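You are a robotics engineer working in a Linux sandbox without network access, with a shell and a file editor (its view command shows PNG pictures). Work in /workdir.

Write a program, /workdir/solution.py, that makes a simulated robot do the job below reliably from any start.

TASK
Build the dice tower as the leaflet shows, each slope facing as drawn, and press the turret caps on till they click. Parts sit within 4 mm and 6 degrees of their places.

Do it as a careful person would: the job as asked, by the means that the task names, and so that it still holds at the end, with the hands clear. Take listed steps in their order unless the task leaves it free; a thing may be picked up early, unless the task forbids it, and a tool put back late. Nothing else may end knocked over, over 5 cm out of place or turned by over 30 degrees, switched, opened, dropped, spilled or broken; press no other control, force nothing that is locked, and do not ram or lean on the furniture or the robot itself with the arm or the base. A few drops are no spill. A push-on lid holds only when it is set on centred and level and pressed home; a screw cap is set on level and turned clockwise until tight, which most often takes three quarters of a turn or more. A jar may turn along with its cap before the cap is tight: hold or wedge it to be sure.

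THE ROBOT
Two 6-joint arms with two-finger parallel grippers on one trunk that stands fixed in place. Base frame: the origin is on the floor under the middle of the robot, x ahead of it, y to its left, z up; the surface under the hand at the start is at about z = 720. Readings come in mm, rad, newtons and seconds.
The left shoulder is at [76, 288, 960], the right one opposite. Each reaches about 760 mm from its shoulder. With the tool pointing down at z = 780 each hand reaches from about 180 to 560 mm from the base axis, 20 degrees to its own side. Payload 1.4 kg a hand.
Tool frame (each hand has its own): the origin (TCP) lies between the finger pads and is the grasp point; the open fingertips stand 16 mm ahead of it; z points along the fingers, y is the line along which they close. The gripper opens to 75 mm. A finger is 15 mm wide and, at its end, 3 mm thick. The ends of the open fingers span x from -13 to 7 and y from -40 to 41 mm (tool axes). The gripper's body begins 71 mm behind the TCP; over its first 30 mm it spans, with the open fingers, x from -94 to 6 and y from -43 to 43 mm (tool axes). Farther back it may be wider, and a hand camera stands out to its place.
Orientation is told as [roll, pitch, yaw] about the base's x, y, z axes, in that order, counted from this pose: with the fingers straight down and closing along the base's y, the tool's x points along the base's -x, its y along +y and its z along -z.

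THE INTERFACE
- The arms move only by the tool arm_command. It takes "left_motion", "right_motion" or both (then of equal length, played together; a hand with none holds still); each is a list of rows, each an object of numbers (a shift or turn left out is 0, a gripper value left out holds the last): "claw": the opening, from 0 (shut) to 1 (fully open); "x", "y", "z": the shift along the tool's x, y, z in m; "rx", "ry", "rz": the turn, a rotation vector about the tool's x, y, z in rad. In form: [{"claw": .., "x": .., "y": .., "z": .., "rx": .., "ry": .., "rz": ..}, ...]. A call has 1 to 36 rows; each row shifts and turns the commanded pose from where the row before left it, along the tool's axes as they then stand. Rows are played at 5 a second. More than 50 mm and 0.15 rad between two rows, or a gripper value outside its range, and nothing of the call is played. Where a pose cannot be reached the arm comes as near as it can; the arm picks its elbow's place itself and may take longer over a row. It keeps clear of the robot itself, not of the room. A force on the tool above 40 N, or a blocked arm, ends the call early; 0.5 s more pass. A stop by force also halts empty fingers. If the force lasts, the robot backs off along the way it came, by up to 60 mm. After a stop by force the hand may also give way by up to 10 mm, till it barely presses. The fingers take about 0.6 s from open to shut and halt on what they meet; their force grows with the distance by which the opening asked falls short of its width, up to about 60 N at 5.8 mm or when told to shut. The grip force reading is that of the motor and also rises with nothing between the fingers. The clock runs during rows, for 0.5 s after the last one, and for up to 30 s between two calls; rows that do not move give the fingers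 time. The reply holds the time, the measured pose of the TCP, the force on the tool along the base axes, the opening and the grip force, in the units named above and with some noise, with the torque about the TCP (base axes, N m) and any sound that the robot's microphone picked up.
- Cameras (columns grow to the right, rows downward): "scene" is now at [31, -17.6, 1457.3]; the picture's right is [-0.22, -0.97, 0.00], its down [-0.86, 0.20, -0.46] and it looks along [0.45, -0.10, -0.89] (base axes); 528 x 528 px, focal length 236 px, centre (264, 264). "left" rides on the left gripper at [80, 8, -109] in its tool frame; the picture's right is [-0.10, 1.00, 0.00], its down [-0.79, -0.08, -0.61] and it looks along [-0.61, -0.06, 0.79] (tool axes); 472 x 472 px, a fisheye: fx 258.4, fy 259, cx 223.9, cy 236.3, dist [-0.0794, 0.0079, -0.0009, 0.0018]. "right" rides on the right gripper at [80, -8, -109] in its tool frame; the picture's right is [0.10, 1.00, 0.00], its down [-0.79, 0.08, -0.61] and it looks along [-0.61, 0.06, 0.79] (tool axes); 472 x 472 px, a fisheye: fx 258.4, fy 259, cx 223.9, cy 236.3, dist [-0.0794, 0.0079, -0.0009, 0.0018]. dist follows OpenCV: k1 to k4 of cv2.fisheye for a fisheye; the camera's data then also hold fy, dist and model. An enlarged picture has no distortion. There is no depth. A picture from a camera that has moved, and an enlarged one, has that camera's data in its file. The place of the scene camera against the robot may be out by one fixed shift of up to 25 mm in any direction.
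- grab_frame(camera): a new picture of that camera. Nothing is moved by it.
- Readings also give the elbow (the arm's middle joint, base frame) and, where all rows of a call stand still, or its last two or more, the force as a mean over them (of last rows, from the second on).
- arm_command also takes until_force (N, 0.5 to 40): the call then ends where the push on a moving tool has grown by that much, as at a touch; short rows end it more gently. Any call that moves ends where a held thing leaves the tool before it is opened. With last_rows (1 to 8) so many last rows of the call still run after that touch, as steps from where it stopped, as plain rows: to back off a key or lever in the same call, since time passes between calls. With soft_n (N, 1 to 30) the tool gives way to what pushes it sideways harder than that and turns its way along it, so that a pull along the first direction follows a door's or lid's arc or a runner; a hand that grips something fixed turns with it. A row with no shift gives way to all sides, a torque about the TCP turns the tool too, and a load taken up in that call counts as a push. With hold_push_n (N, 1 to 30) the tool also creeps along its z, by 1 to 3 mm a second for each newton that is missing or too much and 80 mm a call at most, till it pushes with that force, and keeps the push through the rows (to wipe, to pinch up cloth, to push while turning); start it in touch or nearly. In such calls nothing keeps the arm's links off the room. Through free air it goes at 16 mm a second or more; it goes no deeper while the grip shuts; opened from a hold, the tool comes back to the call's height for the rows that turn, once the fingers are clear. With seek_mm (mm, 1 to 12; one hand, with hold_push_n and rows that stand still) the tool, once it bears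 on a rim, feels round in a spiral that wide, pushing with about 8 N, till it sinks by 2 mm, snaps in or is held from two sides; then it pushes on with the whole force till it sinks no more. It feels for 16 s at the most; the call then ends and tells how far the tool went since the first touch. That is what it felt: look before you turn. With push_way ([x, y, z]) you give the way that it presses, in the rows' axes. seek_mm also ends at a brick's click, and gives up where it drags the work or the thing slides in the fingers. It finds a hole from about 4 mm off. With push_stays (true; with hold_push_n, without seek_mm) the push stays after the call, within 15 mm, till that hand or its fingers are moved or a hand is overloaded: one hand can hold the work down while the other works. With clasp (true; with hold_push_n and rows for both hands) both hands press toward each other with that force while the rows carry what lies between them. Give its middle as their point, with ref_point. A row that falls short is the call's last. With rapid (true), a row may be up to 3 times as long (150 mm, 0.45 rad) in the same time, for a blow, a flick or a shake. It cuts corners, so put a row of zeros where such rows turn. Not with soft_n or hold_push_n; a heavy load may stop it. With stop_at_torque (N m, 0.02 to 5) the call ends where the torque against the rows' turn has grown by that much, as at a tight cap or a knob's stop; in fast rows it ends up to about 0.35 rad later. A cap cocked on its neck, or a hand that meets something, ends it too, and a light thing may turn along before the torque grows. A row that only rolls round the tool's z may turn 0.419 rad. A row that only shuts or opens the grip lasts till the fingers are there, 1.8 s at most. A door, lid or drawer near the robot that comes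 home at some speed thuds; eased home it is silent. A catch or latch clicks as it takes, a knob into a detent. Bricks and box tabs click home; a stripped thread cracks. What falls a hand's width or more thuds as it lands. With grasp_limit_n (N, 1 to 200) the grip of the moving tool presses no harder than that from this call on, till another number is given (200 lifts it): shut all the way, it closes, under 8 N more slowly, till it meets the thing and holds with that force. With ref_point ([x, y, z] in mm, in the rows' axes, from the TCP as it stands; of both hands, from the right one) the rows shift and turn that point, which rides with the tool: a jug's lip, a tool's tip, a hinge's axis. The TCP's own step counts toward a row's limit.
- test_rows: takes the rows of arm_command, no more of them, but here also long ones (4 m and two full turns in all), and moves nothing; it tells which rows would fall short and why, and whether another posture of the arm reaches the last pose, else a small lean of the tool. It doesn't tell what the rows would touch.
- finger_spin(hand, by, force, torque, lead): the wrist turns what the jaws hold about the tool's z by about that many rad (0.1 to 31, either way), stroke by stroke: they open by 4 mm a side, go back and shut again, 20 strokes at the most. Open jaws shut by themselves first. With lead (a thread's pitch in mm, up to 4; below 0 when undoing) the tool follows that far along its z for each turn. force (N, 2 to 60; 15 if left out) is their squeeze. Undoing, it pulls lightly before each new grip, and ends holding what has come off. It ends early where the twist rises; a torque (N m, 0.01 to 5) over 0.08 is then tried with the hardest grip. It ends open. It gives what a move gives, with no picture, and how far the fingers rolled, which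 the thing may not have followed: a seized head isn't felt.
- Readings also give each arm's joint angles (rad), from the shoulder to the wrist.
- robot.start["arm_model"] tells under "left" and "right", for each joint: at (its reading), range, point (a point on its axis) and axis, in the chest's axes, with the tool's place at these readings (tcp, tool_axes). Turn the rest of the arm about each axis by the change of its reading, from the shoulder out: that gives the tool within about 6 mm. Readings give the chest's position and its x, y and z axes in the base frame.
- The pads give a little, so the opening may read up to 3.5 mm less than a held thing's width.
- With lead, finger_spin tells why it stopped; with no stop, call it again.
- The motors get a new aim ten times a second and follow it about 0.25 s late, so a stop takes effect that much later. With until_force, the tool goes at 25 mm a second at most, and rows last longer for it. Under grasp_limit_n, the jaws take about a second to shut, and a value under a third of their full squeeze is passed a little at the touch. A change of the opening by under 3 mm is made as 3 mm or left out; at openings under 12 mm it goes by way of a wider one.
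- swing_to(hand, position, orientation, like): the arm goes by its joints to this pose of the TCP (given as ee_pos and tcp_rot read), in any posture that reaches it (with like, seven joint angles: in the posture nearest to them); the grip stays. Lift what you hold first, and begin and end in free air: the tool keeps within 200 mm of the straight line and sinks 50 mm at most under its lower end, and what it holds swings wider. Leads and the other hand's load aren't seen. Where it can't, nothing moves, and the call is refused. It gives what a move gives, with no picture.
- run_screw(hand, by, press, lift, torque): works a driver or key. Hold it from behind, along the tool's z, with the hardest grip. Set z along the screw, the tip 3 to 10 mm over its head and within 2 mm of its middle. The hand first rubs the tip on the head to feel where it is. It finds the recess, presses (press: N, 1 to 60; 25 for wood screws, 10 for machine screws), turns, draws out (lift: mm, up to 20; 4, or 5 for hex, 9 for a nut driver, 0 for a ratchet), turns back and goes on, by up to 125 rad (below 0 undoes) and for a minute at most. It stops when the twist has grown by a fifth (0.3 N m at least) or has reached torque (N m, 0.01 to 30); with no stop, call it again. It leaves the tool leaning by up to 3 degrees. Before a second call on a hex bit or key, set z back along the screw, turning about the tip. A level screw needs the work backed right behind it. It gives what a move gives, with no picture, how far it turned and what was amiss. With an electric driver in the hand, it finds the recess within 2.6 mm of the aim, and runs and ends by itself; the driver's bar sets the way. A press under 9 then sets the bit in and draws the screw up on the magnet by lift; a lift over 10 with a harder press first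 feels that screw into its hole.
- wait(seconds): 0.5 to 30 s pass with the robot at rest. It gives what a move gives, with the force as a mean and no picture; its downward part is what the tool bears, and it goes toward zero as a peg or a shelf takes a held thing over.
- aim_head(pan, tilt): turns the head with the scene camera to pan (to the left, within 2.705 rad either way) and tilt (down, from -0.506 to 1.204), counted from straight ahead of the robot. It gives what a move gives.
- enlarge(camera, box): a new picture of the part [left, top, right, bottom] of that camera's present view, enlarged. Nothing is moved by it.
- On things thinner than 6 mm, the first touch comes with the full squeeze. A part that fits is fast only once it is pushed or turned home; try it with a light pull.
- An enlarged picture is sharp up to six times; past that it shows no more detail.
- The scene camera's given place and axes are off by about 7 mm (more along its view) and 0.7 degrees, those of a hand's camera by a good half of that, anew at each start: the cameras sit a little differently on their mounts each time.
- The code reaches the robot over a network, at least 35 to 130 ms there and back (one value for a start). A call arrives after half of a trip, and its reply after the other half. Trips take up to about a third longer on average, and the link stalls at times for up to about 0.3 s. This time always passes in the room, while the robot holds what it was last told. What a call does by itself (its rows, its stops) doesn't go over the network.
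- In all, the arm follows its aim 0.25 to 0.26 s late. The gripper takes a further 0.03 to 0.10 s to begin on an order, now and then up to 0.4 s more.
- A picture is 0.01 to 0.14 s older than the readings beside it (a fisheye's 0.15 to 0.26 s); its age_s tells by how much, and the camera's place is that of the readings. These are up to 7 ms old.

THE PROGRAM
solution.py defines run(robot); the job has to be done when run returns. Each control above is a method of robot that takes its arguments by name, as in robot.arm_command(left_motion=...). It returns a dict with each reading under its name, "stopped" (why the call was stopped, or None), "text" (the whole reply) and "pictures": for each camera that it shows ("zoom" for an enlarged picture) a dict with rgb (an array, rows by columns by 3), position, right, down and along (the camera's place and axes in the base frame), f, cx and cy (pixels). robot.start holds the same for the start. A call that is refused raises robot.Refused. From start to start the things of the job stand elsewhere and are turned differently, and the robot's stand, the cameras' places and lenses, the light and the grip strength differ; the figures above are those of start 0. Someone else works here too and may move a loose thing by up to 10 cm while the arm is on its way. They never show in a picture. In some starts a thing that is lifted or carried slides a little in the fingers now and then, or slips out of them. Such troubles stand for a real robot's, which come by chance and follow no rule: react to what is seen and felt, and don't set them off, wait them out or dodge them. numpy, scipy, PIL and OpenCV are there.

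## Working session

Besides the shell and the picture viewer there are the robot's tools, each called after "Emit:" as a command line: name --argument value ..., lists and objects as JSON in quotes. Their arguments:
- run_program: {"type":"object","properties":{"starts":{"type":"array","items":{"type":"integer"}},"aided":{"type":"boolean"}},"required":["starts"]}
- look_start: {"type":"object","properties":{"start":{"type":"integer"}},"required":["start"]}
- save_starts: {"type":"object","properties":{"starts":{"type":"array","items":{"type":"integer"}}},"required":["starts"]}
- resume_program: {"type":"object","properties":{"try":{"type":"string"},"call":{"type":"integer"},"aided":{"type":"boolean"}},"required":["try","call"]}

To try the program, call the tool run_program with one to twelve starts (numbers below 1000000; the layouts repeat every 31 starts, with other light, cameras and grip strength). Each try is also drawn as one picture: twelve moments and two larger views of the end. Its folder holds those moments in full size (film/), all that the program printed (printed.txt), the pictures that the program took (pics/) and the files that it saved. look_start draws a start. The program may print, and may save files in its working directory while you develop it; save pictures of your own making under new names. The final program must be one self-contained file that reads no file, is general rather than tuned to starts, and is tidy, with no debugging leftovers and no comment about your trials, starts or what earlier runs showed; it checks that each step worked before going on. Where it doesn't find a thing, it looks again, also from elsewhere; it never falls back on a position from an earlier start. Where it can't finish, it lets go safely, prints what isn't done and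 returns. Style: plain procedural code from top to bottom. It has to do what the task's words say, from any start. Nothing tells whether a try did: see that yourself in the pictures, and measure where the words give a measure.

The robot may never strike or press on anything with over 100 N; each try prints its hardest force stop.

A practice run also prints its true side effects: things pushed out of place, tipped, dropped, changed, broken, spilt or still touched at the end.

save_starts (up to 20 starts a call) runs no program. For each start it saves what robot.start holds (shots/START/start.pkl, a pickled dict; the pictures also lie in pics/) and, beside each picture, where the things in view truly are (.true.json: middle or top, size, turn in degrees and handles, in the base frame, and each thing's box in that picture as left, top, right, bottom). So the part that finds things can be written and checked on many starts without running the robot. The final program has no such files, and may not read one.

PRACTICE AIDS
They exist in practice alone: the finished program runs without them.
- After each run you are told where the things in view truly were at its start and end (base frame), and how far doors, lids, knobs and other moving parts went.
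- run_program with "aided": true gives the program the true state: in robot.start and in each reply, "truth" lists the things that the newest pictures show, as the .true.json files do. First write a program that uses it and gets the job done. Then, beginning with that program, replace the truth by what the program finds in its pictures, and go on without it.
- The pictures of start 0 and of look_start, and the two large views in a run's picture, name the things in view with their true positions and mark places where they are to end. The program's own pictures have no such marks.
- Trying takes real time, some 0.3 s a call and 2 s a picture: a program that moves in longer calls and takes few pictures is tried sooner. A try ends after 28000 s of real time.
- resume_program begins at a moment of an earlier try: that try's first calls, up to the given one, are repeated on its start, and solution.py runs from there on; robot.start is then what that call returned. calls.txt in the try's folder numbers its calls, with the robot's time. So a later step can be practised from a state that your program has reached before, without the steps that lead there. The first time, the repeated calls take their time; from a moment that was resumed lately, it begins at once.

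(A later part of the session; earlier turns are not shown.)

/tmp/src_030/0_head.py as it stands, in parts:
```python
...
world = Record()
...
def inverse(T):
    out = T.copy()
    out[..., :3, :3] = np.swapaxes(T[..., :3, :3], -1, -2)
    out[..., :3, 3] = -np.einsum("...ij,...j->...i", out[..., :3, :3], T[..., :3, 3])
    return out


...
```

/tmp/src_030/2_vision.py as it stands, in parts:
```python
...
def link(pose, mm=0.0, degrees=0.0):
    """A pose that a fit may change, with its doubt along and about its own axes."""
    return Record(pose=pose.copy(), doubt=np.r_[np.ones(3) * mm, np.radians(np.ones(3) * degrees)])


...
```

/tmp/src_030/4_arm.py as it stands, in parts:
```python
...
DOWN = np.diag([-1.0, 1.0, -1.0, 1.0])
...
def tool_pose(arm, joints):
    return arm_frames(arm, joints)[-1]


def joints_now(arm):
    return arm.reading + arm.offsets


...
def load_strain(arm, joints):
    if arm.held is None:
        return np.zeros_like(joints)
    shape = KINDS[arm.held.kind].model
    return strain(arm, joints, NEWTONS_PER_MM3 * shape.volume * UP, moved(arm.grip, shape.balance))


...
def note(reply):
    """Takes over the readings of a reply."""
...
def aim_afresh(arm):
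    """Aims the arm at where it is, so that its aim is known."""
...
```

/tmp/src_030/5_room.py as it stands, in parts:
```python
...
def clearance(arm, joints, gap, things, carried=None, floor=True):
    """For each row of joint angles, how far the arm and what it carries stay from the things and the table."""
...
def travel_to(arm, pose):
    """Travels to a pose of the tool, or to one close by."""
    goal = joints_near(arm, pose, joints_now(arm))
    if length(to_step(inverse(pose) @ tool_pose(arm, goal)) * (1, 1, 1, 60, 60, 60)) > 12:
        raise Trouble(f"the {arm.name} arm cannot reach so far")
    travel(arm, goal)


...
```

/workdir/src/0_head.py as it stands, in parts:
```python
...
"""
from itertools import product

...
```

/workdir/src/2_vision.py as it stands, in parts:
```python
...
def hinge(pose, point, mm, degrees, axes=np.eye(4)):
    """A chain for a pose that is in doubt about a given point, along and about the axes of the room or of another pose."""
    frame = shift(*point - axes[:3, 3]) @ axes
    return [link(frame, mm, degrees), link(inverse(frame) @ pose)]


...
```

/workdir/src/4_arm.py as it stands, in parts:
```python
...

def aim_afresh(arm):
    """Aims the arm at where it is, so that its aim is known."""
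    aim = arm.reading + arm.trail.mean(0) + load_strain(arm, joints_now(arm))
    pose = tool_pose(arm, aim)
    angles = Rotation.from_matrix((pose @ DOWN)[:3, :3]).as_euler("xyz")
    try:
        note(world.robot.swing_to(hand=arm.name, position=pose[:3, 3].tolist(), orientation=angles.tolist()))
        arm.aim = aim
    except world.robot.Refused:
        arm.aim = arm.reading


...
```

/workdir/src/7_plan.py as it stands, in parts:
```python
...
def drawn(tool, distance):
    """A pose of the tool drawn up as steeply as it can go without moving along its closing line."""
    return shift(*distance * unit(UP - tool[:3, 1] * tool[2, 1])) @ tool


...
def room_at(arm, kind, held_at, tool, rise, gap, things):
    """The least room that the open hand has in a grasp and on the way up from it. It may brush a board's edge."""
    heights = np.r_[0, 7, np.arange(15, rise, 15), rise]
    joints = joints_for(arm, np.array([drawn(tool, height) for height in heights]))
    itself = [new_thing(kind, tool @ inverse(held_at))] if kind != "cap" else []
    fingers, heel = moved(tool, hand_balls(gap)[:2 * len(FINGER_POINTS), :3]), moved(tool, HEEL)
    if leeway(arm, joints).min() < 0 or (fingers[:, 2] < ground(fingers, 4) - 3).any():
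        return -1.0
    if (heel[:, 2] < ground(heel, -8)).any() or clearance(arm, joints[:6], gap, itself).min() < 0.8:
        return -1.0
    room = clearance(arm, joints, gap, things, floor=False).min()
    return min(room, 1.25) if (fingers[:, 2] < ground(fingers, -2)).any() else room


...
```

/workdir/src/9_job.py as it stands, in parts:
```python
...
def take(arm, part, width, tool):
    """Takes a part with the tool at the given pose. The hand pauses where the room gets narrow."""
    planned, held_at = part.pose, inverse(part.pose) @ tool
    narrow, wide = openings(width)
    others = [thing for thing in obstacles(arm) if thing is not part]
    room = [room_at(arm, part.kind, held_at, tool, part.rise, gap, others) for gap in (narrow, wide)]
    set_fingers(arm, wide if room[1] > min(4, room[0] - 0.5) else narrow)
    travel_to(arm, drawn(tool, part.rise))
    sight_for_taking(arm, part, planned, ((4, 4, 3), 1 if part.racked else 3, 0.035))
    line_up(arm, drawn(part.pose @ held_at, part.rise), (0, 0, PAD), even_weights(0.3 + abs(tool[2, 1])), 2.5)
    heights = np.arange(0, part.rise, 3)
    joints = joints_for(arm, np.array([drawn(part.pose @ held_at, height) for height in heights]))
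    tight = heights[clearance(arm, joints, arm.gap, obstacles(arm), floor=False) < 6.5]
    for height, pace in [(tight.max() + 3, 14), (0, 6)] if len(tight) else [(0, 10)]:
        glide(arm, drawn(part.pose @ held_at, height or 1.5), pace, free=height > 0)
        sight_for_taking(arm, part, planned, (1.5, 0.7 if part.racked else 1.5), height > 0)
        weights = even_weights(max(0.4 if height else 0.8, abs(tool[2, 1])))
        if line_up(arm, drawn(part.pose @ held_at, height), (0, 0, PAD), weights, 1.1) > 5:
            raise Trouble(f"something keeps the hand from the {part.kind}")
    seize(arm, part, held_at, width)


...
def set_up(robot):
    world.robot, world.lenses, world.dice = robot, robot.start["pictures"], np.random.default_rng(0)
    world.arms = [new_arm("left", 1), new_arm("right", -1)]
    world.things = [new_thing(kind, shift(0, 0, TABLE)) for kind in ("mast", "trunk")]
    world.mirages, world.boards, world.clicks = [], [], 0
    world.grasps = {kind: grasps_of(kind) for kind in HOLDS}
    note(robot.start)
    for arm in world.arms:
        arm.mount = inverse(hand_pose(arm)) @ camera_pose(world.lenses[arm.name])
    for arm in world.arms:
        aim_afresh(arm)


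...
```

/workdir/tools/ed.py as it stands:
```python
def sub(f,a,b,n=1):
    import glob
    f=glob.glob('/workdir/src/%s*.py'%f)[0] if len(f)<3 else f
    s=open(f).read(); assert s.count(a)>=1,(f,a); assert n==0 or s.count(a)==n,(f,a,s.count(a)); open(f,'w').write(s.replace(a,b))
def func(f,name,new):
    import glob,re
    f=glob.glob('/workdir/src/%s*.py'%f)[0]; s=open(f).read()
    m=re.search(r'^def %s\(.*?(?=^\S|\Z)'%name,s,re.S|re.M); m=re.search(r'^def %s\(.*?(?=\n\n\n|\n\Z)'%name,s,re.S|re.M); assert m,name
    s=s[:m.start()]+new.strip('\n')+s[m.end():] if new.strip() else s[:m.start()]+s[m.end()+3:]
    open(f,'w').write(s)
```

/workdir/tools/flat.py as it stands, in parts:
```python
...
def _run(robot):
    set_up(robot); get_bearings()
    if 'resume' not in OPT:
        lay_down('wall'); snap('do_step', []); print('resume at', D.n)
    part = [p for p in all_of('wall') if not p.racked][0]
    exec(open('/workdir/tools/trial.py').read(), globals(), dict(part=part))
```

```bash
cd /workdir && tools/s 030_start62 560 845 150 | grep -v "= route\|= set_fingers\|= line_up" | head -120
```

```text
 562 1014.1 = work 97/721 d [0.0 0.0 -0.1][-0.1 -0.0 0.1] in base [-43.3 0.0 183.6 -0.2 -0.2 88.4]
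 563 1017.4 = enter True h 150.6
 563 1017.4 lower_to right step8 143 
 564 1019.2 = lower_to True h 144.6
 564 1019.2 hover_at right step8 135 0.60 
 567 1019.2 = work 96/707 d [0.0 0.1 -0.0][0.0 0.0 -0.1] in base [-45.5 1.0 167.5 0.1 -0.3 90.2]
 575 1029.1 = work 97/708 d [-0.0 0.0 -0.1][-0.0 -0.0 0.0] in base [-43.7 0.4 162.5 -0.4 0.3 90.4]
 576 1032.4 = enter True h 128.8
 576 1032.4 lower_to right step8 0 
 583 1047.1 = lower_to True h 0.3
 584 1048.7 = push_on [0.0 0.0 -6.0] z 876.8 F[-1.2 -0.8 4.3] h -0.7
 584 1048.7 let_go right 80 
 587 1054.4 check_seat right wall@[318 -59 743 78 1] step8 
 590 1054.4 = work 90/384 d [0.0 -0.2 1.5][0.4 -0.0 0.2] in base [-44.4 -0.6 23.9 0.3 -0.2 90.0]
 590 1054.4 = check_seat True 89/393
 590 1054.4 do_step 9
 590 1054.4 = plan_hop right grasp[-0 0 118 4] T[472 -390 854 20] place[352 -112 743 -12] T[350 -113 868 20] 1 q[-0.23 0.51 1.69 0.61 -0.11 -0.30][0.6
 591 1062.5 take right window@[474 -390 728 5 0] 4 T[472 -390 854 20] 
 594 1068.5 = look_at_part True q 0.78 [1.8 -2.6 -0.3][-0.4 -0.2 0.3] tilt 0.5
 597 1072.8 = look_at_part True q 0.75 [-0.3 -0.1 -0.0][-0.3 0.1 0.1] tilt 0.7
 601 1078.7 = find_in_fingers True q 0.75 grip [23.7 1.8 124.7 -0.5 -166.9 0.5]
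 601 1078.7 RAISE take Replan() 
 601 1078.7 do_step 9
 601 1078.7 = plan_hop right grasp[-3 -1 119 3] T[474 -392 908 20] place[352 -112 743 -12] T[347 -114 870 13] 1 q[-0.23 0.45 1.55 0.80 -0.10 -0.30][0.
 601 1078.7 build_in right place[352 -112 743 -12] T[347 -114 870 13] 
 603 1087.3 = find_in_fingers True q 0.75 grip [42.7 -0.2 124.1 -0.3 -157.9 -0.9]
 603 1087.3 RAISE build_in Replan() 
 603 1087.3 do_step 9
 603 1087.3 = plan_hop None window@[334 -110 920 -12 9]
 603 1087.3 = plan_hop None window@[334 -110 920 -12 9]
 603 1087.3 put_back right 
 613 1113.5 let_go right 55 
 616 1118.7 !! {'heard': 'thud', 21: 'heard: thud'}
 616 1118.7 RAISE do_step Replan() 
 616 1118.7 do_step 9
 616 1118.7 look_closely window@[475 -394 738 5 1] 
 618 1123.5 RAISE do_step Replan() 
 618 1123.5 do_step 9
 618 1123.5 = plan_hop None window@[618 378 721 -12 90]
 618 1123.5 = plan_hop None window@[618 378 721 -12 90]
 618 1123.5 RAISE do_step Trouble('no way to take the window') 
 619 1144.7 survey 
 626 1151.7 = search_table gate@[484 -499 728 5 0] fence@[358 -385 728 95 0] crown@[553 174 721 80 5] cap@[531 51 731 -149 90] cap@[244 -223 723 73 0]
 626 1151.7 do_step 9
 626 1151.7 look_closely window@[471 -381 763 -174 109] 
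 628 1188.4 RAISE do_step Replan() 
 628 1188.4 do_step 9
 628 1188.4 = plan_hop left grasp[-20 -0 127 4] T[630 -18 852 50] place[354 -115 742 -12] T[367 -118 874 50] 1 q[-0.57 1.10 0.86 0.34 -0.29 -0.25][-1.
 629 1207.6 take left window@[616 -16 720 169 0] 4 T[630 -18 852 50] 
 632 1216.8 = look_at_part True q 0.31 [63.9 -293.8 2.0][-31.6 96.8 -94.3] tilt 86.7
 632 1216.8 RAISE take Replan() 
 632 1216.8 do_step 9
 632 1216.8 = plan_hop None window@[680 -309 722 47 90]
 632 1216.8 = plan_hop None window@[680 -309 722 47 90]
 632 1216.8 RAISE do_step Trouble('no way to take the window') 
 634 1229.9 survey 
 641 1237.3 = search_table gate@[484 -499 728 5 0] fence@[358 -385 728 95 0] crown@[553 174 721 80 5] cap@[531 51 731 -149 90] cap@[244 -223 723 73 0]
 641 1237.3 do_step 9
 641 1237.3 look_closely window@[472 -382 763 -175 109] 
 643 1274.7 RAISE do_step Replan() 
 643 1274.7 do_step 9
 643 1274.7 = plan_hop right grasp[19 -1 17 25] T[442 -372 763 41] place[466 -382 763 -175] T[442 -372 763 41] 1 q[-0.44 0.72 1.89 0.30 -0.69 -0.30][-
 643 1274.7 take right window@[466 -382 763 -175 108] 25.07 T[442 -372 763 41] 
 646 1288.8 = look_at_part True q 0.88 [6.3 -1.4 1.5][-1.1 -0.6 0.1] tilt 109.1
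 650 1294.0 = look_at_part True q 0.93 [-0.3 0.2 0.4][-0.1 0.0 0.1] tilt 109.2
 655 1301.3 = look_at_part True q 0.90 [0.9 1.6 -0.6][0.0 0.0 0.1] tilt 109.2
 660 1308.9 = find_in_fingers True q 0.90 grip [-24.2 0.8 6.5 0.2 31.9 0.0]
 660 1308.9 do_step 9
 660 1308.9 = plan_hop None window@[477 -346 866 -173 137]
 660 1308.9 = plan_hop None window@[477 -346 866 -173 137]
 660 1308.9 put_back right 
 663 1326.0 let_go right 55 
 666 1331.5 RAISE do_step Replan() 
 666 1331.5 do_step 9
 666 1331.5 look_closely window@[308 -335 786 101 104] 
 668 1339.9 RAISE do_step Replan() 
 668 1339.9 do_step 9
 668 1339.9 = plan_hop left grasp[13 -0 15 4] T[647 196 776 56] place[637 205 760 -86] T[647 196 776 56] 1 q[-0.35 1.09 1.28 -0.04 -0.61 0.18][-0.35 1
 669 1376.9 take left window@[637 205 760 -86 92] 4.04 T[647 196 776 56] 
 673 1387.6 = look_at_part False q 0.07 [0.0 0.0 0.0][0.0 0.0 0.0] tilt 92.1
 673 1387.6 RAISE take Trouble('the window is not where it was') 
 675 1393.0 survey 
 682 1400.7 = search_table gate@[484 -499 728 5 0] fence@[358 -385 728 95 0] crown@[553 174 721 80 5] cap@[531 51 731 -149 90] cap@[244 -223 723 73 0]
 682 1400.7 do_step 9
 682 1400.7 look_closely window@[285 -202 756 97 79] 
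 684 1436.6 RAISE do_step Replan() 
 684 1436.6 do_step 9
 684 1436.6 = plan_hop None window@[784 306 730 -47 95]
 684 1436.6 = plan_hop None window@[784 306 730 -47 95]
 684 1436.6 RAISE do_step Trouble('no way to take the window') 
 686 1456.0 survey 
 693 1461.6 = search_table gate@[484 -499 728 5 0] fence@[358 -385 728 95 0] crown@[553 174 721 80 5] cap@[531 51 731 -149 90] cap@[244 -223 723 73 0]
 693 1461.6 do_step 9
 693 1461.6 look_closely window@[284 -202 757 97 79] 
 695 1499.2 RAISE do_step Replan() 
 695 1499.2 do_step 9
 695 1499.2 = plan_hop right grasp[27 0 50 4] T[289 -243 803 7] place[280 -201 759 91] T[289 -243 803 7] 1 q[0.14 0.15 2.42 0.60 0.13 1.53][0.14 0.15 
 695 1499.2 take right window@[280 -201 759 91 80] 4.02 T[289 -243 803 7] 
 699 1511.8 = look_at_part True q 0.78 [3.5 -3.2 -7.1][-3.2 -0.4 0.4] tilt 76.4
 702 1516.1 = look_at_part True q 0.76 [0.7 -1.7 -1.4][1.5 0.4 -0.0] tilt 77.9
 707 1523.5 = find_in_fingers True q 0.76 grip [48.0 0.7 37.8 -128.8 -0.6 125.1]
 707 1523.5 do_step 9
 707 1523.5 = plan_hop right grasp[28 1 49 3] T[294 -246 851 9] place[276 -237 760 -21] T[321 -256 796 2] 3 q[0.15 0.04 2.30 0.83 0.15 1.52][0.08 0.39
 707 1523.5 set_down right place[276 -237 760 -21] 
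 709 1530.7 = find_in_fingers True q 0.76 grip [47.8 0.7 38.6 -128.7 -0.4 125.3]
 711 1535.3 let_go right 0 
 718 1547.5 = find_in_fingers True q 0.76 grip [107.1 -0.4 71.9 -144.9 0.2 105.6]
 718 1547.5 do_step 9
 718 1547.5 = plan_hop None window@[274 -236 810 -11 92]
 718 1547.5 = plan_hop None window@[274 -236 810 -11 92]
 718 1547.5 put_back right 
 722 1559.9 let_go right 55 
 725 1565.0 RAISE do_step Replan() 
 725 1565.0 do_step 9
 725 1565.0 look_closely window@[274 -236 757 -12 90] 
 727 1570.9 RAISE do_step Replan() 
 727 1570.9 do_step 9
 727 1570.9 = plan_hop right grasp[27 -0 34 4] T[304 -247 797 15] place[270 -234 762 25] T[304 -247 797 15] 1 q[0.07 0.53 2.02 0.83 -0.11 0.43][0.07 0
 727 1570.9 take right window@[270 -234 762 25 90] 4.13 T[304 -247 797 15] 
 730 1588.9 = look_at_part True q 0.79 [1.9 -0.3 -8.1][-1.2 -1.9 -0.3] tilt 88.1
```

```bash
cd /workdir && cat src/8_track.py src/6_look.py
```

```text
# ---------------------------------------------------------------- keeping track of the parts

def the_base():
    return all_of("base")[0]


def built_in():
    return [thing for thing in world.things if thing.step]


def open_steps():
    return [step for step in STEPS if all(part.step is not step for part in built_in())]


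def loose_parts():
    return [thing for thing in world.things
            if thing.kind in HOLDS and thing.kind != "base" and not thing.step and not holder_of(thing)]


def set_pose(part, pose):
    part.pose = pose
    if part.kind == "base":
        for thing in built_in():
            thing.pose = pose @ thing.seat


def middle_of(part):
    return moved(part.pose, KINDS[part.kind].model.middle)


def marks_on(part):
    edges = KINDS[part.kind].model.edges
    return moved(part.pose, edges[::len(edges) // 40 + 1])


def things_besides(*parts):
    things = world.things + [thing for arm in world.arms for thing in arm_things(arm)]
    return [thing for thing in things if thing not in parts]


def screens_besides(*parts):
    return as_screens(things_besides(*parts))


def find_again(view, part, mm, degrees, good=0.55, trust=0.035):
    """Looks for a part near where it was, also as lying level, then a little farther off; tells whether it is there."""
    screens, level = screens_besides(part), None if part.racked else levelled(part.kind, part.pose)
    for scale in (1, 3):
        starts = [(part.pose, scale * degrees, 0)] + [(level, (0.6, 0.6, scale * degrees), 0.06)] * (level is not None)
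        fits = [(*identify([view], part.kind, pose, np.multiply(scale, mm), doubt, screens, 0.25, 1 if part.racked else trust),
                 bonus) for pose, doubt, bonus in starts]
        pose, quality, _ = max(fits, key=lambda item: item[1] + item[2])
        if quality > good:
            set_pose(part, pose)
            return True
    return False


def find_anew(view, part, rests):
    """Looks all over a picture for a loose part that rests in one of these ways; tells whether it is there."""
    if part.racked or part.kind == "base":
        return False
    found = find_parts(view, part.kind, 1, rests, things_besides(part), 0.62)
    part.pose = found[0].pose if found else part.pose
    return bool(found)


def look_at_part(arm, part, mm, degrees, trust=1.0):
    view = hand_view(arm, moved(part.pose, KINDS[part.kind].model.corners), 6 + 3 * np.max(mm))
    return (find_again(view, part, mm, degrees, 0.62, trust) or find_anew(view, part, KINDS[part.kind].rests)
            or find_again(view, part, mm, degrees, 0.55, trust))


def watch(arm, part, marks, first_eye, postures=()):
    """Brings a hand to where its camera sees the marks on a part best, and from another side than a first eye does.

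    postures: those that the other arm will take, of which the first is in the picture. Tells if there is such a place.
    """
    point, working, found = marks.mean(0), [arm_things(other(arm), joints) for joints in postures], []
    screens = [thing for thing in sum(working[:1], world.things) if thing is not part and thing.kind not in UNSEEN]
    for farthest, room in ((380, 50), (420, 42), (520, 32)):
        options, eyes = viewpoints(arm, point, 190, farthest, sum(working, obstacles(arm)), room, 2.1)
        shares = share_in_sight(eyes, marks, screens)
        worth = (shares + 0.5 * length(np.cross(unit(eyes - point), unit(first_eye - point)))
                 - length(eyes - point) / 900 - span(options, joints_now(arm)) / 6000 + room / 200)
        found += zip(worth, options)
        if len(options) and shares[worth.argmax()] > 0.6:
            break
    if found:
        travel(arm, max(found, key=lambda item: item[0])[1])
    return bool(found)


def look_closely(part):
    """Checks with a hand's camera a part whose pose is in doubt: it may lie nearer to the head or farther from it."""
    point, eye = middle_of(part), world.head[:3, 3]
    for arm in sorted(world.arms, key=lambda arm: length(point - arm.root[:3, 3])):
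        park(other(arm))
        if watch(arm, part, marks_on(part), eye):
            view, screens = hand_view(arm, point, KINDS[part.kind].model.radius + 45), screens_besides(part)
            poses = [shift(*unit(eye - point) * nearer) @ part.pose for nearer in (0, 14, -14, 28, -28)]
            fits = [identify([view], part.kind, pose, 4, 5, screens, 0.3, 0.035) for pose in poses]
            for rests, enough in ((KINDS[part.kind].rests, 0.9), (any_rests(part.kind), 0.72)):
                if max(quality for _, quality in fits) < enough and find_anew(view, part, rests):
                    fits.append(identify([view], part.kind, part.pose, 2, 2, screens, 0.3, 0.035))
            fits = [(pose, quality * possible(part.kind, pose, things_besides(part))) for pose, quality in fits]
            pose, quality = max(fits, key=lambda item: item[1] + 0.06 * (levelled(part.kind, item[0]) is not None))
            if quality > 0.55:
                part.pose, part.sure = pose, True
                return
    world.things.remove(part)
    world.mirages.append(part)
    raise Trouble(f"the {part.kind} is not where it seemed to be")


def search_for(view, kind, rests, good):
    """Looks for the parts of a kind that are not accounted for, resting in one of the given ways."""
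    missing = sum(step.kind == kind for step in STEPS) - len(all_of(kind))
    for part in find_parts(view, kind, missing, rests, world.things, good) if missing > 0 else []:
        part.pose, part.sure = settled(kind, part.pose), False
        world.things.append(part)
        find_again(view, part, (3, 3, 0.5), 2)


def search_table(view, good):
    """Looks for all parts that are not accounted for: first as resting level, then as lying anyhow."""
    kinds = ("crown", "chute", "ramp", "cap", "post")
    for kind in kinds:
        upright, *others = KINDS[kind].rests
        for rests in ([upright, *others],) if kind == "cap" else ([upright], others):
            search_for(view, kind, rests, good)
    for kind in (*kinds, "fence", "gate", "wall", "window"):
        search_for(view, kind, any_rests(kind), 0.68)


def hunt(kind):
    """Looks for a lost part that may lean or lie on something: with the head, then with the hands' cameras."""
    rests, known = any_rests(kind), len(all_of(kind))
    for arm in world.arms:
        park(arm)
    search_for(overview(), kind, rests, 0.5)
    for (x, y), arm in product(((480, 80), (330, 330), (560, 330), (260, 30)), world.arms):
        if len(all_of(kind)) > known:
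            return
        park(other(arm))
        point = np.array([x, y * arm.side, TABLE])
        postures, eyes = viewpoints(arm, point, 300, 420, obstacles(arm), 50)
        if len(postures):
            travel(arm, postures[(unit(eyes - point)[:, 2] + world.dice.uniform(0, 0.3, len(eyes))).argmax()])
            search_for(hand_view(arm, point, 230), kind, rests, 0.5)
    if len(all_of(kind)) == known:
        world.mirages = []
        raise Trouble(f"a {kind} is missing")


def find_tower(view):
    """Looks over the whole table for the base with all that has been built on it."""
    base, parts = the_base(), built_in()
    pieces = [solid(moved(part.seat, piece.points), piece.paint) for part in parts for piece in KINDS[part.kind].model.solids]
    KINDS["tower"] = kind_of(model(base_pieces() + pieces, 4.0), "brown")
    found = find_parts(view, "tower", 1, [UPRIGHT], all_of("rack") + all_of("leaflet"), unsure=4)
    if not found:
        raise Trouble("the base is not to be seen")
    set_pose(base, found[0].pose)


def survey():
    """With the arms out of the way, checks where everything is and looks for what has gone astray."""
    for arm in world.arms:
        park(arm)
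    view = overview()
    if not holder_of(the_base()) and not find_again(view, the_base(), (3, 3, 1), 1):
        find_tower(view)
    for part in loose_parts():
        before, screens = part.pose, [thing for thing in world.things if thing is not part and thing.kind not in UNSEEN]
        if find_again(view, part, (3, 3, 1.5), 2.5, 0.5):
            if near(part.kind, before, part.pose, 7, 6):
                part.pose = before
            else:
                part.sure = part.racked = False
        elif (part.failures or not part.racked) and share_in_sight(world.head[None, :3, 3], marks_on(part), screens)[0] > 0.6:
            world.things.remove(part)
    search_table(view, 0.72)


def first_survey(tilt):
    """Finds the base and the rack, calibrates the arms and the cameras on them, and finds the loose parts."""
    for arm in world.arms:
        park(arm)
    world.things = all_of("mast") + all_of("trunk")
    world.robot.aim_head(pan=0.0, tilt=tilt)
    note(world.robot.wait(seconds=0.5))
    world.head = camera_pose(world.robot.grab_frame(camera="scene")["pictures"]["scene"])
    view = overview()
    map_table(view)
    found = [part for kind in ("base", "full_rack") for part in find_parts(view, kind, 1, [UPRIGHT], world.things, unsure=12)]
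    if len(found) < 2:
        raise Trouble("the base and the rack are not to be seen")
    base, rack = found
    base_as_seen, clutter = base.pose, new_thing("clutter", shift(0, 0, TABLE))
    world.things += [base, rack, clutter]
    calibrate_arms(base)
    view = overview()
    calibrate_head(view, base, rack, base_as_seen)
    world.things.remove(clutter)
    rack.kind = "rack"
    map_table(view)
    take_stock(view, rack)
    search_table(view, 0.55)
    for part in loose_parts():
        part.sure = levelled(part.kind, part.pose) is not None


def get_bearings():
    for tilt in (1.0, 0.92, 1.08, 1.0):
        try:
            return first_survey(tilt)
        except (Trouble, ValueError) as trouble:
            print(f"Trying again: {trouble}.")
    raise Trouble("the parts are not to be seen")


# ---------------------------------------------------------------- taking pictures

def enlarged(camera, pose, points, radius):
    """An enlarged picture of what lies within a radius of some points, from a camera at this pose."""
    lens, local = world.lenses[camera], moved(inverse(pose), np.atleast_2d(points))
    angles = np.arctan2(length(local[:, :2]), local[:, 2])
    spread = angles * np.polyval([*lens["dist"][::-1], 1], angles ** 2) if "dist" in lens else np.tan(angles)
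    places = (lens["cx"], lens["cy"]) + lens["f"] * spread[:, None] * unit(local[:, :2])
    margins, size = lens["f"] * radius / length(local)[:, None], len(lens["rgb"])
    low, high = (places - margins).min(0), (places + margins).max(0)
    half = int(np.clip((high - low).max() / 2, size / 12, size / 3))
    left, top = np.clip((low + high) / 2, half, size - half).astype(int) - half
    box = [int(left), int(top), int(left) + 2 * half, int(top) + 2 * half]
    return world.robot.enlarge(camera=camera, box=box)["pictures"]["zoom"]


def hand_view(arm, points, radius, mm=0.0, degrees=0.0):
    pose = hand_pose(arm) @ arm.mount
    return as_view(enlarged(arm.name, pose, points, radius), hinge(pose, np.atleast_2d(points).mean(0), mm, degrees))


def head_view(point, radius, mm=0.0, degrees=0.0):
    return as_view(enlarged("scene", world.head, point, radius), hinge(world.head, point, mm, degrees))


def overview():
    """The whole table in one picture, put together from six enlarged ones."""
    places = [np.array([x, y, TABLE + 20]) for x in (330, 640) for y in (400, 0, -400)]
    tiles = [enlarged("scene", world.head, place, 0.31 * length(place - world.head[:3, 3])) for place in places]
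    corners = np.array([(-tile["cx"], -tile["cy"]) for tile in tiles])
    first = corners.min(0)
    width, height = (corners.max(0) - first + len(tiles[0]["rgb"])).astype(int)
    rgb = np.zeros((height, width, 3), np.uint8)
    for tile, corner in zip(tiles, corners):
        scale = tiles[0]["f"] / tile["f"]
        place = np.c_[np.eye(2) * scale, (corner + 0.5) * scale - 0.5 - first]
        cv2.warpAffine(tile["rgb"], place, (int(width), int(height)), rgb, cv2.INTER_CUBIC, cv2.BORDER_TRANSPARENT)
    return as_view(dict(rgb=rgb, f=tiles[0]["f"], cx=-first[0], cy=-first[1]), [link(world.head)])


# ---------------------------------------------------------------- calibration

def find_mount(arm):
    """Finds where the camera sits on the hand, from its picture of the open fingers."""
    pose = hand_pose(arm)
    picture = enlarged(arm.name, pose @ arm.mount, moved(pose, (0, 0, -15)), 75)
    view = as_view(picture, [link(arm.mount, (3, 3, 7), 0.3)])
    fingers = as_screens(finger_things(np.eye(4), arm.gap))
    search([view], fingers, view.chain[0], count=6000)
    fit([view], fingers, reaches=(3, 3, 2, 2))
    arm.mount = chained(view.chain)


def sight_base(arm, base, doubt):
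    """The joint readings and the base's pose before the hand's camera, or None if it doesn't show well."""
    middle = moved(base.pose, (50, 0, 30))
    view = hand_view(arm, middle, 170)
    screens = as_screens([thing for thing in world.things if thing is not base] + finger_things(hand_pose(arm), arm.gap))
    part = body(KINDS["base"].model, hinge(base.pose, middle, 5 * doubt, doubt))
    search([view], [part], part.chain[0], screens, 9000)
    fit([view], [part], screens, (5, 4, 3, 3, 2, 2))
    return (arm, arm.reading, inverse(chained(view.chain)) @ chained(part.chain)) if part.agree > 0.55 else None


def calibrate(sightings, base, mounts):
    """Finds the joint offsets, camera mounts and place of the base that explain the sightings best."""
    first, about = base.pose, shift(50, 0, 30)
    doubts = np.r_[np.tile([*[0.025] * 6, 0.7, 0.7, 1.2, 0.007, 0.007, 0.007], 2), 25, 25, 0.03]

    def misfit(scaled):
        values = scaled * doubts
        for arm, mount, own in zip(world.arms, mounts, values[:24].reshape(2, 12)):
            arm.offsets, arm.mount = own[:6], mount @ from_step(own[6:])
        base.pose = shift(*first[:2, 3] + values[24:26], TABLE) @ turn(Z, heading(first) + values[26])
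        errors = [to_step(inverse(base.pose @ about) @ tool_pose(arm, reading + arm.offsets) @ arm.mount @ seen @ about)
                  for arm, reading, seen in sightings]
        return np.r_[(np.array(errors) / (0.7, 0.7, 0.7, 0.003, 0.003, 0.003)).ravel(), scaled]

    if np.abs(misfit(least_squares(misfit, np.zeros(len(doubts)), loss="soft_l1", f_scale=2.0).x)).max() > 18:
        raise Trouble("the sightings of the base do not agree")


def calibrate_arms(base):
    """Looks at the base from several postures of each arm, and learns from that where the hands truly are."""
    for arm in world.arms:
        find_mount(arm)
    mounts, sightings = [arm.mount for arm in world.arms], []
    for arm in world.arms:
        postures, _ = viewpoints(arm, moved(base.pose, (50, 0, 30)), 280, 420, obstacles(arm), 45)
        apart, seen = span(postures, joints_now(arm)).max() - span(postures, joints_now(arm)), 0
        for _ in range(10):
            posture = postures[apart.argmax()]
            apart = span(postures, posture) if not seen else np.minimum(apart, span(postures, posture))
            travel(arm, posture)
            sighting = sight_base(arm, base, 3 if not seen else 1.5)
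            if sighting:
                sightings.append(sighting)
                calibrate(sightings, base, mounts)
                seen += 1
            if seen == 6:
                break
        park(arm)
        if seen < 3:
            raise Trouble(f"the {arm.name} hand's camera does not find the base")


def calibrate_head(view, base, rack, base_as_seen):
    """Shifts the head's camera so that it sees the base where the hands have found it."""
    correction = shift(*base.pose[:2, 3], 0) @ turn(Z, heading(base.pose) - heading(base_as_seen)) @ shift(
        *-base_as_seen[:2, 3], TABLE - base_as_seen[2, 3])
    view.chain, rough = hinge(correction @ world.head, base.pose[:3, 3], 5, 0.8), correction @ rack.pose
    bodies = [body(KINDS["base"].model, [link(base.pose)]),
              body(KINDS["full_rack"].model, [link(shift(*rough[:2, 3], TABLE) @ turn(Z, heading(rough)), (8, 8, 0), (0, 0, 1.5))])]
    search([view], bodies[:1], view.chain[0])
    search([view], bodies[1:], bodies[1].chain[0])
    fit([view], bodies)
    if min(item.agree for item in bodies) < 0.45:
        raise Trouble("the head does not see the base and the rack where they were")
    world.head, rack.pose = chained(view.chain), chained(bodies[1].chain)
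    view.chain = [link(world.head)]
```

```bash
cd /workdir && cat src/3_find.py
```

```text
# ---------------------------------------------------------------- finding things on the table

# Redness, yellowness and log brightness of each paint, and how far the first two may stray.
PAINTS = dict(brown=(0.15, 0.10, -0.6, 0.05), felt=(-0.17, 0.18, -0.8, 0.05), dowel=(0.05, 0.10, 0.5, 0.04),
              green=(-0.28, 0.29, -0.6, 0.08), pale=(0.02, 0.05, 0.3, 0.045), orange=(0.32, 0.18, -0.2, 0.06),
              wood=(0.22, 0.15, -0.6, 0.07), brick=(0.07, 0.11, 0.35, 0.045), red=(0.45, 0.06, -0.6, 0.07),
              glass=(-0.05, 0.02, 0.05, 0.05), grey=(-0.01, 0.01, -0.15, 0.035), yellow=(0.14, 0.30, -0.2, 0.06),
              blue=(-0.09, -0.24, -0.2, 0.09), table=(-0.01, 0.02, 0.0, 0.03), board=(0.09, 0.13, 0.3, 0.04),
              paper=(0.0, 0.01, 0.7, 0.03))
PAINT_NUMBER = {name: k for k, name in enumerate(PAINTS)}
UNSEEN = ("leaflet", "mast", "trunk", "clutter")


def paint_likeness():
    """For each paint, how like it every one of 32 x 32 x 32 colours is."""
    r, g, b = (np.indices((32, 32, 32)).reshape(3, -1) * 8 + 9) / 94
    total = r + g + b
    return np.array([np.exp(-0.5 * (((r - g) / total - red) ** 2 + ((g - b) / total - yellow) ** 2) / stray ** 2
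                            - 0.5 * ((np.log(total / 3) - bright) / 0.9) ** 2)
                     for red, yellow, bright, stray in PAINTS.values()], np.float32)


LIKENESS = paint_likeness()


def colour_numbers(rgb):
    levels = rgb.astype(np.uint16) >> 3
    return levels[..., 0] << 10 | levels[..., 1] << 5 | levels[..., 2]


def likeness(view, points, paints):
    """How like the given paints the picture is where it shows these points of the room."""
    u = np.round(pixels(view, moved(inverse(chained(view.chain)), points))).astype(int).clip(0, view.size - 1)
    return LIKENESS[paints, colour_numbers(view.rgb[u[..., 1], u[..., 0]])]


def paint_numbers(names):
    return np.array([PAINT_NUMBER[name] for name in names], int)


def colour_match(views, thing, screens):
    """How well the faces of a fitted body have the colours that they should, from 0 to 1; low if they hardly show."""
    shape, pose, found = thing.model, chained(thing.chain), []
    for view in views:
        eye = moved(inverse(pose), chained(view.chain)[:3, 3])
        i = np.flatnonzero((unit(eye - shape.spots[:900]) * shape.normals[:900]).sum(1) > 0.15)
        i = in_sight(view, thing, shape.spots, i, [thing, *screens])
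        found += list(likeness(view, moved(pose, shape.spots[i]), paint_numbers(shape.paints[i])))
    return np.minimum(np.array(found) * 2, 1).sum() / max(len(found), len(shape.spots[:900]) / 10)


def map_table(view):
    """Notes the outlines of the table and of the boards on it, and where the leaflet stands."""
    grid = np.stack(np.meshgrid(np.arange(170, 900, 4), np.arange(-700, 700, 4), [TABLE + 4], indexing="ij"), -1)[:, :, 0]
    u = np.round(pixels(view, moved(inverse(chained(view.chain)), grid))).astype(int).clip(0, view.size - 1)
    bright = view.rgb[u[..., 1], u[..., 0]].mean(-1)
    grey, wooden = (likeness(view, grid, PAINT_NUMBER[name]) for name in ("table", "board"))
    bright /= np.median(bright[grey > 0.3])

    def patches(mask, least):
        mask = cv2.morphologyEx(mask.astype(np.uint8), cv2.MORPH_OPEN, np.ones((3, 3), np.uint8))
        _, labels, stats, _ = cv2.connectedComponentsWithStats(mask, connectivity=4)
        return [grid[labels == k][:, :2].astype(np.float32) for k in np.flatnonzero(stats[:, 4] > least) if k]

    world.table = cv2.convexHull(np.vstack(patches((grey > 0.1) & (bright > 0.68) & (bright < 1.4), 800)))
    world.boards = [moved(rack.pose, list(product((-40, 240), (-120, 120), [0])))[:, :2] for rack in all_of("rack")]
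    if world.boards:
        wooden_top = (wooden > 0.3) & (depth_inside(world.table, grid) > 0) & (depth_inside(world.boards[0], grid) < -90)
        world.boards += [cv2.boxPoints(cv2.minAreaRect(patch)) for patch in patches(wooden_top, 800)]
    paper = patches((bright > 1.4) & (likeness(view, grid, PAINT_NUMBER["paper"]) > 0.1) & (grid[..., 0] > 560), 300)
    if paper:
        rim = cv2.convexHull(np.vstack(paper))[:, 0]
        sides = np.roll(rim, -1, 0) - rim
        k = sides[:, 1].argmin()
        pose = shift(*rim[k], TABLE) @ turn(Z, np.arctan2(sides[k, 0], -sides[k, 1]))
        local = moved(inverse(pose), np.c_[np.vstack(paper), np.zeros(sum(map(len, paper)))])
        foot = local[local[:, 0] < 30, 1]
        pose = pose @ shift(0, (foot.min() + foot.max()) / 2)
        world.things = [thing for thing in world.things if thing.kind != "leaflet"] + [new_thing("leaflet", pose)]


def new_thing(kind, pose):
    """step and seat: the step that has built a part in, and where it sits on the base; rise: how far it has to be
    lifted to be free; racked: whether it stands in the rack; sure: whether its pose is known well enough to take it;
    home: where it was last taken from; failures: the arm's number and the tool's pose for each grasp that has led to trouble."""
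    return Record(kind=kind, pose=pose, step=None, seat=None, rise=KINDS[kind].rise, racked=False, sure=True, home=pose,
                  failures=[])


def all_of(kind):
    return [thing for thing in world.things if thing.kind == kind]


def depth_inside(polygon, points):
    """How far inside a convex outline the points are; outside it is below zero."""
    sides = ConvexHull(polygon.reshape(-1, 2)).equations
    return -(points[..., :2] @ sides[:, :2].T + sides[:, 2]).max(-1)


def ground(points, inset=0):
    """The height of the table or board under the points, with the boards taken as smaller by an inset."""
    on_board = np.zeros(np.shape(points)[:-1], bool)
    for board in world.boards:
        on_board |= depth_inside(board, points) > inset
    return TABLE + BOARD * on_board


def resting(kind, rest):
    """The pose of a part that rests in this way with its middle over the origin. A rest's height leaves a gap under it."""
    shape = KINDS[kind].model
    x, y, _ = moved(rest, shape.middle)
    return shift(-x, -y, rest[2, 3] - moved(rest, shape.corners)[:, 2].min()) @ rest


def scan(view, kind, rest, places, step, screens):
    """Tries a resting part at each place with every heading; gives the best score and pose for each place."""
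    shape, camera, lying = KINDS[kind].model, chained(view.chain), resting(kind, rest)
    folds = KINDS[kind].folds if abs(rest[2, 2]) > 0.99 else 1
    count = int(np.ceil(6 * length(moved(lying, shape.corners)[:, :2]).max() / step / folds))
    poses = turn(Z, np.arange(count) * 2 * np.pi / folds / count) @ lying
    centre = places.mean(0)
    eyes = moved(inverse(shift(*centre) @ poses), camera[:3, 3])

    def template(points, facing, fewest, most):
        order = np.random.default_rng(0).permutation(len(points))
        i = order[np.argsort(~facing[:, order], axis=1, kind="stable")[:, :most]]
        room = moved(poses, points[i]) + centre
        clear = np.take_along_axis(facing, i, 1).ravel() & ~hidden(shape.solids, eyes.repeat(i.shape[1], 0), points[i].reshape(-1, 3))
        for screen in screens:
            into = inverse(chained(screen.chain))
            clear &= ~hidden(screen.model.solids, moved(into, camera[:3, 3]), moved(into, room.reshape(-1, 3)))
        clear = clear.reshape(i.shape)
        return i, moved(inverse(camera), room).astype(np.float32), (clear / np.maximum(clear.sum(1, keepdims=True), fewest))

    def lookup(points, offsets):
        p = points[None] + offsets[:, None, None]
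        scale = np.float32(view.f) / p[..., 2]
        return [(p[..., k] * scale + np.float32(view.centre[k] + 0.5)).astype(np.int32).clip(0, view.size[k] - 1) for k in (1, 0)]

    i, edges, edge_share = template(shape.edges, facing_edges(shape, eyes), 36, 110)
    way = pixels(view, edges + shape.along[i] @ np.swapaxes(poses[:, :3, :3], 1, 2) @ camera[:3, :3]) - pixels(view, edges)
    direction = direction_number(way[..., ::-1] * (-1, 1))
    facing = (unit(eyes[:, None] - shape.spots[:300]) * shape.normals[:300]).sum(-1) > 0.15
    j, spots, spot_share = template(shape.spots[:300], facing, len(shape.spots[:300]) / 9, 40)
    paints, worth = paint_numbers(shape.paints[:300])[j], edge_worth(0.45 * step * view.f / length(camera[:3, 3] - centre))
    scores = []
    for offsets in np.array_split(((places - centre) @ camera[:3, :3]).astype(np.float32), len(places) * count // 3000 + 1):
        row, column = lookup(edges, offsets)
        lines = (worth[edge_distances(view)[direction, row, column]] * edge_share).sum(-1)
        row, column = lookup(spots, offsets)
        colours = (np.minimum(2 * LIKENESS[paints, colour_numbers(view.rgb[row, column])], 1) * spot_share).sum(-1)
        scores.append(lines * (0.15 + colours))
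    scores = np.vstack(scores)
    return scores.max(1), poses[scores.argmax(1)]


def candidates(view, kind, rest, places, step, screens, most):
    """The best separate poses for a resting part among those places that show its paint nearby."""
    shape, lying = KINDS[kind].model, resting(kind, rest)
    spots = moved(spins(4) @ lying, shape.spots[shape.paints == KINDS[kind].paint][:10]).reshape(-1, 3)
    places = places[(likeness(view, places[:, None] + spots, PAINT_NUMBER[KINDS[kind].paint]) > 0.3).mean(1) > 0.2]
    cells, found = np.floor(places[:, :2] / 130), []
    for cell in np.unique(cells, axis=0):
        some = places[(cells == cell).all(1)]
        scores, poses = scan(view, kind, rest, some, step, screens)
        found += [(scores[k], shift(*some[k]) @ poses[k], some[k]) for k in np.argsort(-scores)[:60]]
    best = []
    for score, pose, place in sorted(found, key=lambda item: -item[0]):
        if len(best) < most and all(length(place - other) > 2.2 * step for _, _, other in best):
            best.append((score, pose, place))
    return [(score, pose) for score, pose, _ in best]


def untwisted(kind, pose, before):
    """The turn of a round part about its own axis cannot be seen, so it is left as it was before."""
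    return pose @ turn(Z, -to_step(inverse(before) @ pose)[5]) if KINDS[kind].folds > 4 else pose


def refine(views, kind, pose, mm, degrees, screens=(), axes=np.eye(4)):
    """Fits one part near a pose; gives the fitted pose, and how well its edges and its colours agree, from 0 to 1."""
    shape = KINDS[kind].model
    part = body(shape, hinge(pose, moved(pose, shape.middle), mm, degrees, axes))
    search(views, [part], part.chain[0], screens)
    fit(views, [part], screens, (4, 3, 2, 2))
    return untwisted(kind, chained(part.chain), pose), part.agree * min(part.count / 25, 1), colour_match(views, part, screens)


def near(kind, a, b, mm, degrees):
    """Whether two poses of a part are within so many mm and degrees, counting turns that look the same as none."""
    middle = KINDS[kind].model.middle
    angle = min(length(to_step(inverse(a @ spin) @ b)[3:]) for spin in spins(KINDS[kind].folds))
    if KINDS[kind].folds > 4:
        angle = np.arccos(min(a[:3, 2] @ b[:3, 2], 1))
    return length(moved(a, middle) - moved(b, middle)) < mm and np.degrees(angle) < degrees


def possible(kind, pose, things, mm=8):
    """Whether a part can lie so, give or take some mm: not sunk in the ground or in one of the things, and not afloat."""
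    points = moved(pose, np.vstack([KINDS[kind].model.spots[:150], KINDS[kind].model.corners]))
    height = (points[:, 2] - ground(points, 4)).min()
    gaps = np.array([box_distances(points, thing.pose, KINDS[thing.kind].model.boxes) for thing in things])
    return height > -mm and min(height, gaps.min()) < mm + 4 and (gaps[:, :150] < 1.5).mean(1).max() < 0.25 + 0.35 * (kind in PLATES)


def any_rests(kind):
    """The ways in which a fallen part may rest: level, on top of something, or leaning at any angle."""
    polars = np.arange(0.35, 3 if kind in ("crown", "cap") else 1.8, 0.35)
    leaning = [turn(Y, polar) @ spin for polar, count in zip(polars, np.round(18 * np.sin(polars)).astype(int))
               for spin in spins(count)[:count // KINDS[kind].folds + 1]]
    return [lifted(rest, height) for rest in KINDS[kind].rests for height in (0, 12, 25)] + leaning


def box_distances(points, pose, boxes):
    local = moved(inverse(pose), points)[..., None, :]
    beyond = np.maximum(boxes[:, 0] - local, local - boxes[:, 1])
    return (length(np.maximum(beyond, 0)) + np.minimum(beyond.max(-1), 0)).min(-1)


def as_screens(things):
    return [body(KINDS[thing.kind].model, [link(thing.pose)]) for thing in things if thing.kind not in UNSEEN]


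def identify(views, kind, pose, mm, degrees, screens=(), colour_share=0.6, trust=0.0):
    """Like refine, but also tries the part turned in the ways that look much the same; gives a pose and its quality.

    Another turn has to be better by trust than the given one; with a trust of 1, none is tried.
    """
    fits = [refine(views, kind, pose, mm, degrees, screens)]
    fits += [refine(views, kind, fits[0][0] @ flip, 1.5, 1.5, screens) for flip in KINDS[kind].lookalikes if trust < 1]
    for (turned, edges, _), flip in zip(fits[1:], KINDS[kind].lookalikes):
        if edges > fits[0][1]:
            fits[0] = max(fits[0], refine(views, kind, turned @ flip, 1.5, 1.5, screens), key=lambda item: item[1])
    fits = [(pose, edges * (1 - colour_share + colour_share * colours)) for pose, edges, colours in fits]
    return max(fits, key=lambda item: item[1] + 0.06 * (item[0][2, 2] > 0.9) + trust * (item is fits[0]))


def levelled(kind, pose, most=0.22):
    """The pose turned about the part's middle so that it lies as it would at rest, or None if that takes a wider turn."""
    if KINDS[kind].folds > 4:
        ups = [np.r_[unit(pose[2, :2]) * length(rest[2, :2]), rest[2, 2]] for rest in KINDS[kind].rests]
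    else:
        ups = [(rest @ spin)[2, :3] for rest in KINDS[kind].rests for spin in spins(KINDS[kind].folds)]
    up = pose[:3, :3] @ max(ups, key=lambda up: up @ pose[2, :3])
    middle, axis = moved(pose, KINDS[kind].model.middle), np.cross(up, UP)
    righting = from_step(np.r_[0, 0, 0, unit(axis) * np.arcsin(min(length(axis), 1))])
    return shift(*middle) @ righting @ shift(*-middle) @ pose if up[2] > np.cos(most) else None


def settled(kind, pose, mm=10):
    """The pose at which a part rests on the table or on a board, if one is within so many mm of the given pose."""
    level = levelled(kind, pose, min(mm / KINDS[kind].model.radius, 0.22))
    if level is None:
        return pose
    if KINDS[kind].folds > 4:
        level = level @ turn(Z, np.arctan2(level[2, 1], level[2, 0]))
    corners = moved(level, KINDS[kind].model.corners)
    drop = corners[:, 2].min() - ground(corners.mean(0))
    return shift(0, 0, -drop) @ level if abs(drop) < mm else pose


def other_readings(eye, kind, pose):
    """Poses that look the same from an eye: not sunk in the ground and, for a plate, also slanting the other way."""
    shape, poses = KINDS[kind].model, [pose]
    ray = unit(eye - moved(pose, shape.middle))
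    if kind in PLATES:
        twin = pose @ shift(*shape.middle)
        twin[:3, :3] = (np.eye(3) - 2 * np.outer(ray, ray)) @ pose[:3, :3] * (1, -1, 1)
        poses.append(twin @ shift(*-shape.middle))
    corners = moved(np.array(poses), shape.corners)
    depths = (ground(corners, 4) - corners[..., 2]).max(1).clip(0)
    return [shift(*ray * depth / max(ray[2], 0.3)) @ pose for pose, depth in zip(poses, depths)]


def find_parts(view, kind, wanted, rests, known, good=0.55, unsure=2.0):
    """Looks over the whole table for so many parts of a kind, besides the things that are known."""
    anyhow = len(rests) > len(KINDS[kind].rests)
    unsure, degrees, fineness = (2 * unsure, 6, 10) if anyhow else (unsure, 3, 14)
    step = np.clip(KINDS[kind].model.radius / fineness, 4, 9)
    places = np.stack(np.meshgrid(np.arange(160, 810, step), np.arange(-680, 680, step), [0.0]), -1).reshape(-1, 3)
    places[:, 2] = ground(places)
    local = moved(inverse(chained(view.chain)), places)
    pictured = (np.abs(pixels(view, local) / view.size - 0.5) < 0.5).all(1) & (local[:, 2] > 2 * KINDS[kind].model.radius)
    places = places[pictured & (depth_inside(world.table, places) > -15)]
    for leaflet in all_of("leaflet"):
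        places = places[box_distances(places + UP, leaflet.pose, KINDS["leaflet"].model.boxes) > 0]
    screens, found = as_screens(known), []
    tried = [item for rest in rests for item in candidates(view, kind, rest, places, step, screens, 3 * wanted + 2)]
    tried.sort(key=lambda item: -item[0])
    tried = [(score * 0.97 ** sum(near(kind, pose, better, 40, 181) for _, better in tried[:k]), pose)
             for k, (score, pose) in enumerate(tried[:150]) if score > 0.5 * tried[0][0]]
    fitted = [identify([view], kind, pose, (0.55 * step, 0.55 * step, unsure), degrees, screens)
              for _, pose in sorted(tried, key=lambda item: -item[0])[:4 * wanted + min(2 * len(rests), 40)]]
    if anyhow:
        fitted = [identify([view], kind, pose, 2, 4, screens)
                  for first, _ in fitted for pose in other_readings(chained(view.chain)[:3, 3], kind, first)]
    for pose, quality in sorted(fitted, key=lambda item: -item[1] - 0.05 * (levelled(kind, item[0], 0.08) is not None)):
        mirage = any(thing.kind == kind and near(kind, thing.pose, pose, 12, 12) for thing in world.mirages)
        if len(found) < wanted and quality > good and not mirage and possible(kind, pose, known + found, 3 * unsure):
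            found.append(new_thing(kind, pose))
    return found


def take_stock(view, rack):
    """Notes the parts that stand in the rack, and tells the panels apart by their colours."""
    for kind, place in STOCK:
        part, others = new_thing(kind, rack.pose @ place), [new_thing(k, rack.pose @ p) for k, p in STOCK if p is not place]
        if kind in PANELS:
            part.kind = max(PANELS, key=lambda panel: colour_match(
                [view], body(KINDS[panel].model, [link(part.pose)]), as_screens(others)))
        part.racked = True
        world.things.append(part)
```

```bash
cd /workdir && cat tools/ed.py && cat > /tmp/e.py <<'E'
import sys; sys.path.insert(0,'/workdir/tools')
from ed import *
sub('2','link(inverse(frame) @ pose)]','link(np.linalg.solve(frame, pose))]')
func('4','aim_afresh','''def aim_afresh(arm):
    """Aims the arm at where it is, so that its aim is known: small errors add up over many rows, and a stop cuts them short."""
    arm.aim = arm.reading + arm.trail.mean(0) + load_strain(arm, joints_now(arm))
    pose = tool_pose(arm, arm.aim)
    angles = Rotation.from_matrix((pose @ DOWN)[:3, :3]).as_euler("xyz")
    with suppress(world.robot.Refused):
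        note(world.robot.swing_to(hand=arm.name, position=pose[:3, 3].tolist(), orientation=angles.tolist()))
''')
sub('0','from itertools import product','from contextlib import suppress\nfrom itertools import product')
sub('9','''    travel_to(arm, drawn(tool, part.rise))
''','''    travel_to(arm, drawn(tool, part.rise))
    aim_afresh(arm)
''')
sub('7','clearance(arm, joints[:6], gap, itself)','clearance(arm, joints[:6], gap + 3, itself)')
E
python3 /tmp/e.py; cat tools/flat.py | head -60
```

```text
def sub(f,a,b,n=1):
    import glob
    f=glob.glob('/workdir/src/%s*.py'%f)[0] if len(f)<3 else f
    s=open(f).read(); assert s.count(a)>=1,(f,a); assert n==0 or s.count(a)==n,(f,a,s.count(a)); open(f,'w').write(s.replace(a,b))
def func(f,name,new):
    import glob,re
    f=glob.glob('/workdir/src/%s*.py'%f)[0]; s=open(f).read()
    m=re.search(r'^def %s\(.*?(?=^\S|\Z)'%name,s,re.S|re.M); m=re.search(r'^def %s\(.*?(?=\n\n\n|\n\Z)'%name,s,re.S|re.M); assert m,name
    s=s[:m.start()]+new.strip('\n')+s[m.end():] if new.strip() else s[:m.start()]+s[m.end()+3:]
    open(f,'w').write(s)
def lay_down(kind):
    part = all_of(kind)[0]; arm = world.arms[1]; world.site = the_base().pose
    mid = np.array([360, -80, 722.0])
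    stand = shift(mid[0], mid[1] - 60, mid[2] - 1)
    a, grasp, start, _, end = plan_hop(part, [place_at(stand, 55)], [], world.grasps[kind])
    take(a, part, grasp, start)
    travel_to(a, lifted(end, 55)); lower_onto(a, stand @ turn(X, -0.25), 80)
    part.pose = shift(mid[0], mid[1] - 60, mid[2]) @ turn(X, -np.pi / 2)
    world.robot.wait(seconds=1)
    look_closely(part)
    return part
def _run(robot):
    set_up(robot); get_bearings()
    if 'resume' not in OPT:
        lay_down('wall'); snap('do_step', []); print('resume at', D.n)
    part = [p for p in all_of('wall') if not p.racked][0]
    exec(open('/workdir/tools/trial.py').read(), globals(), dict(part=part))
```

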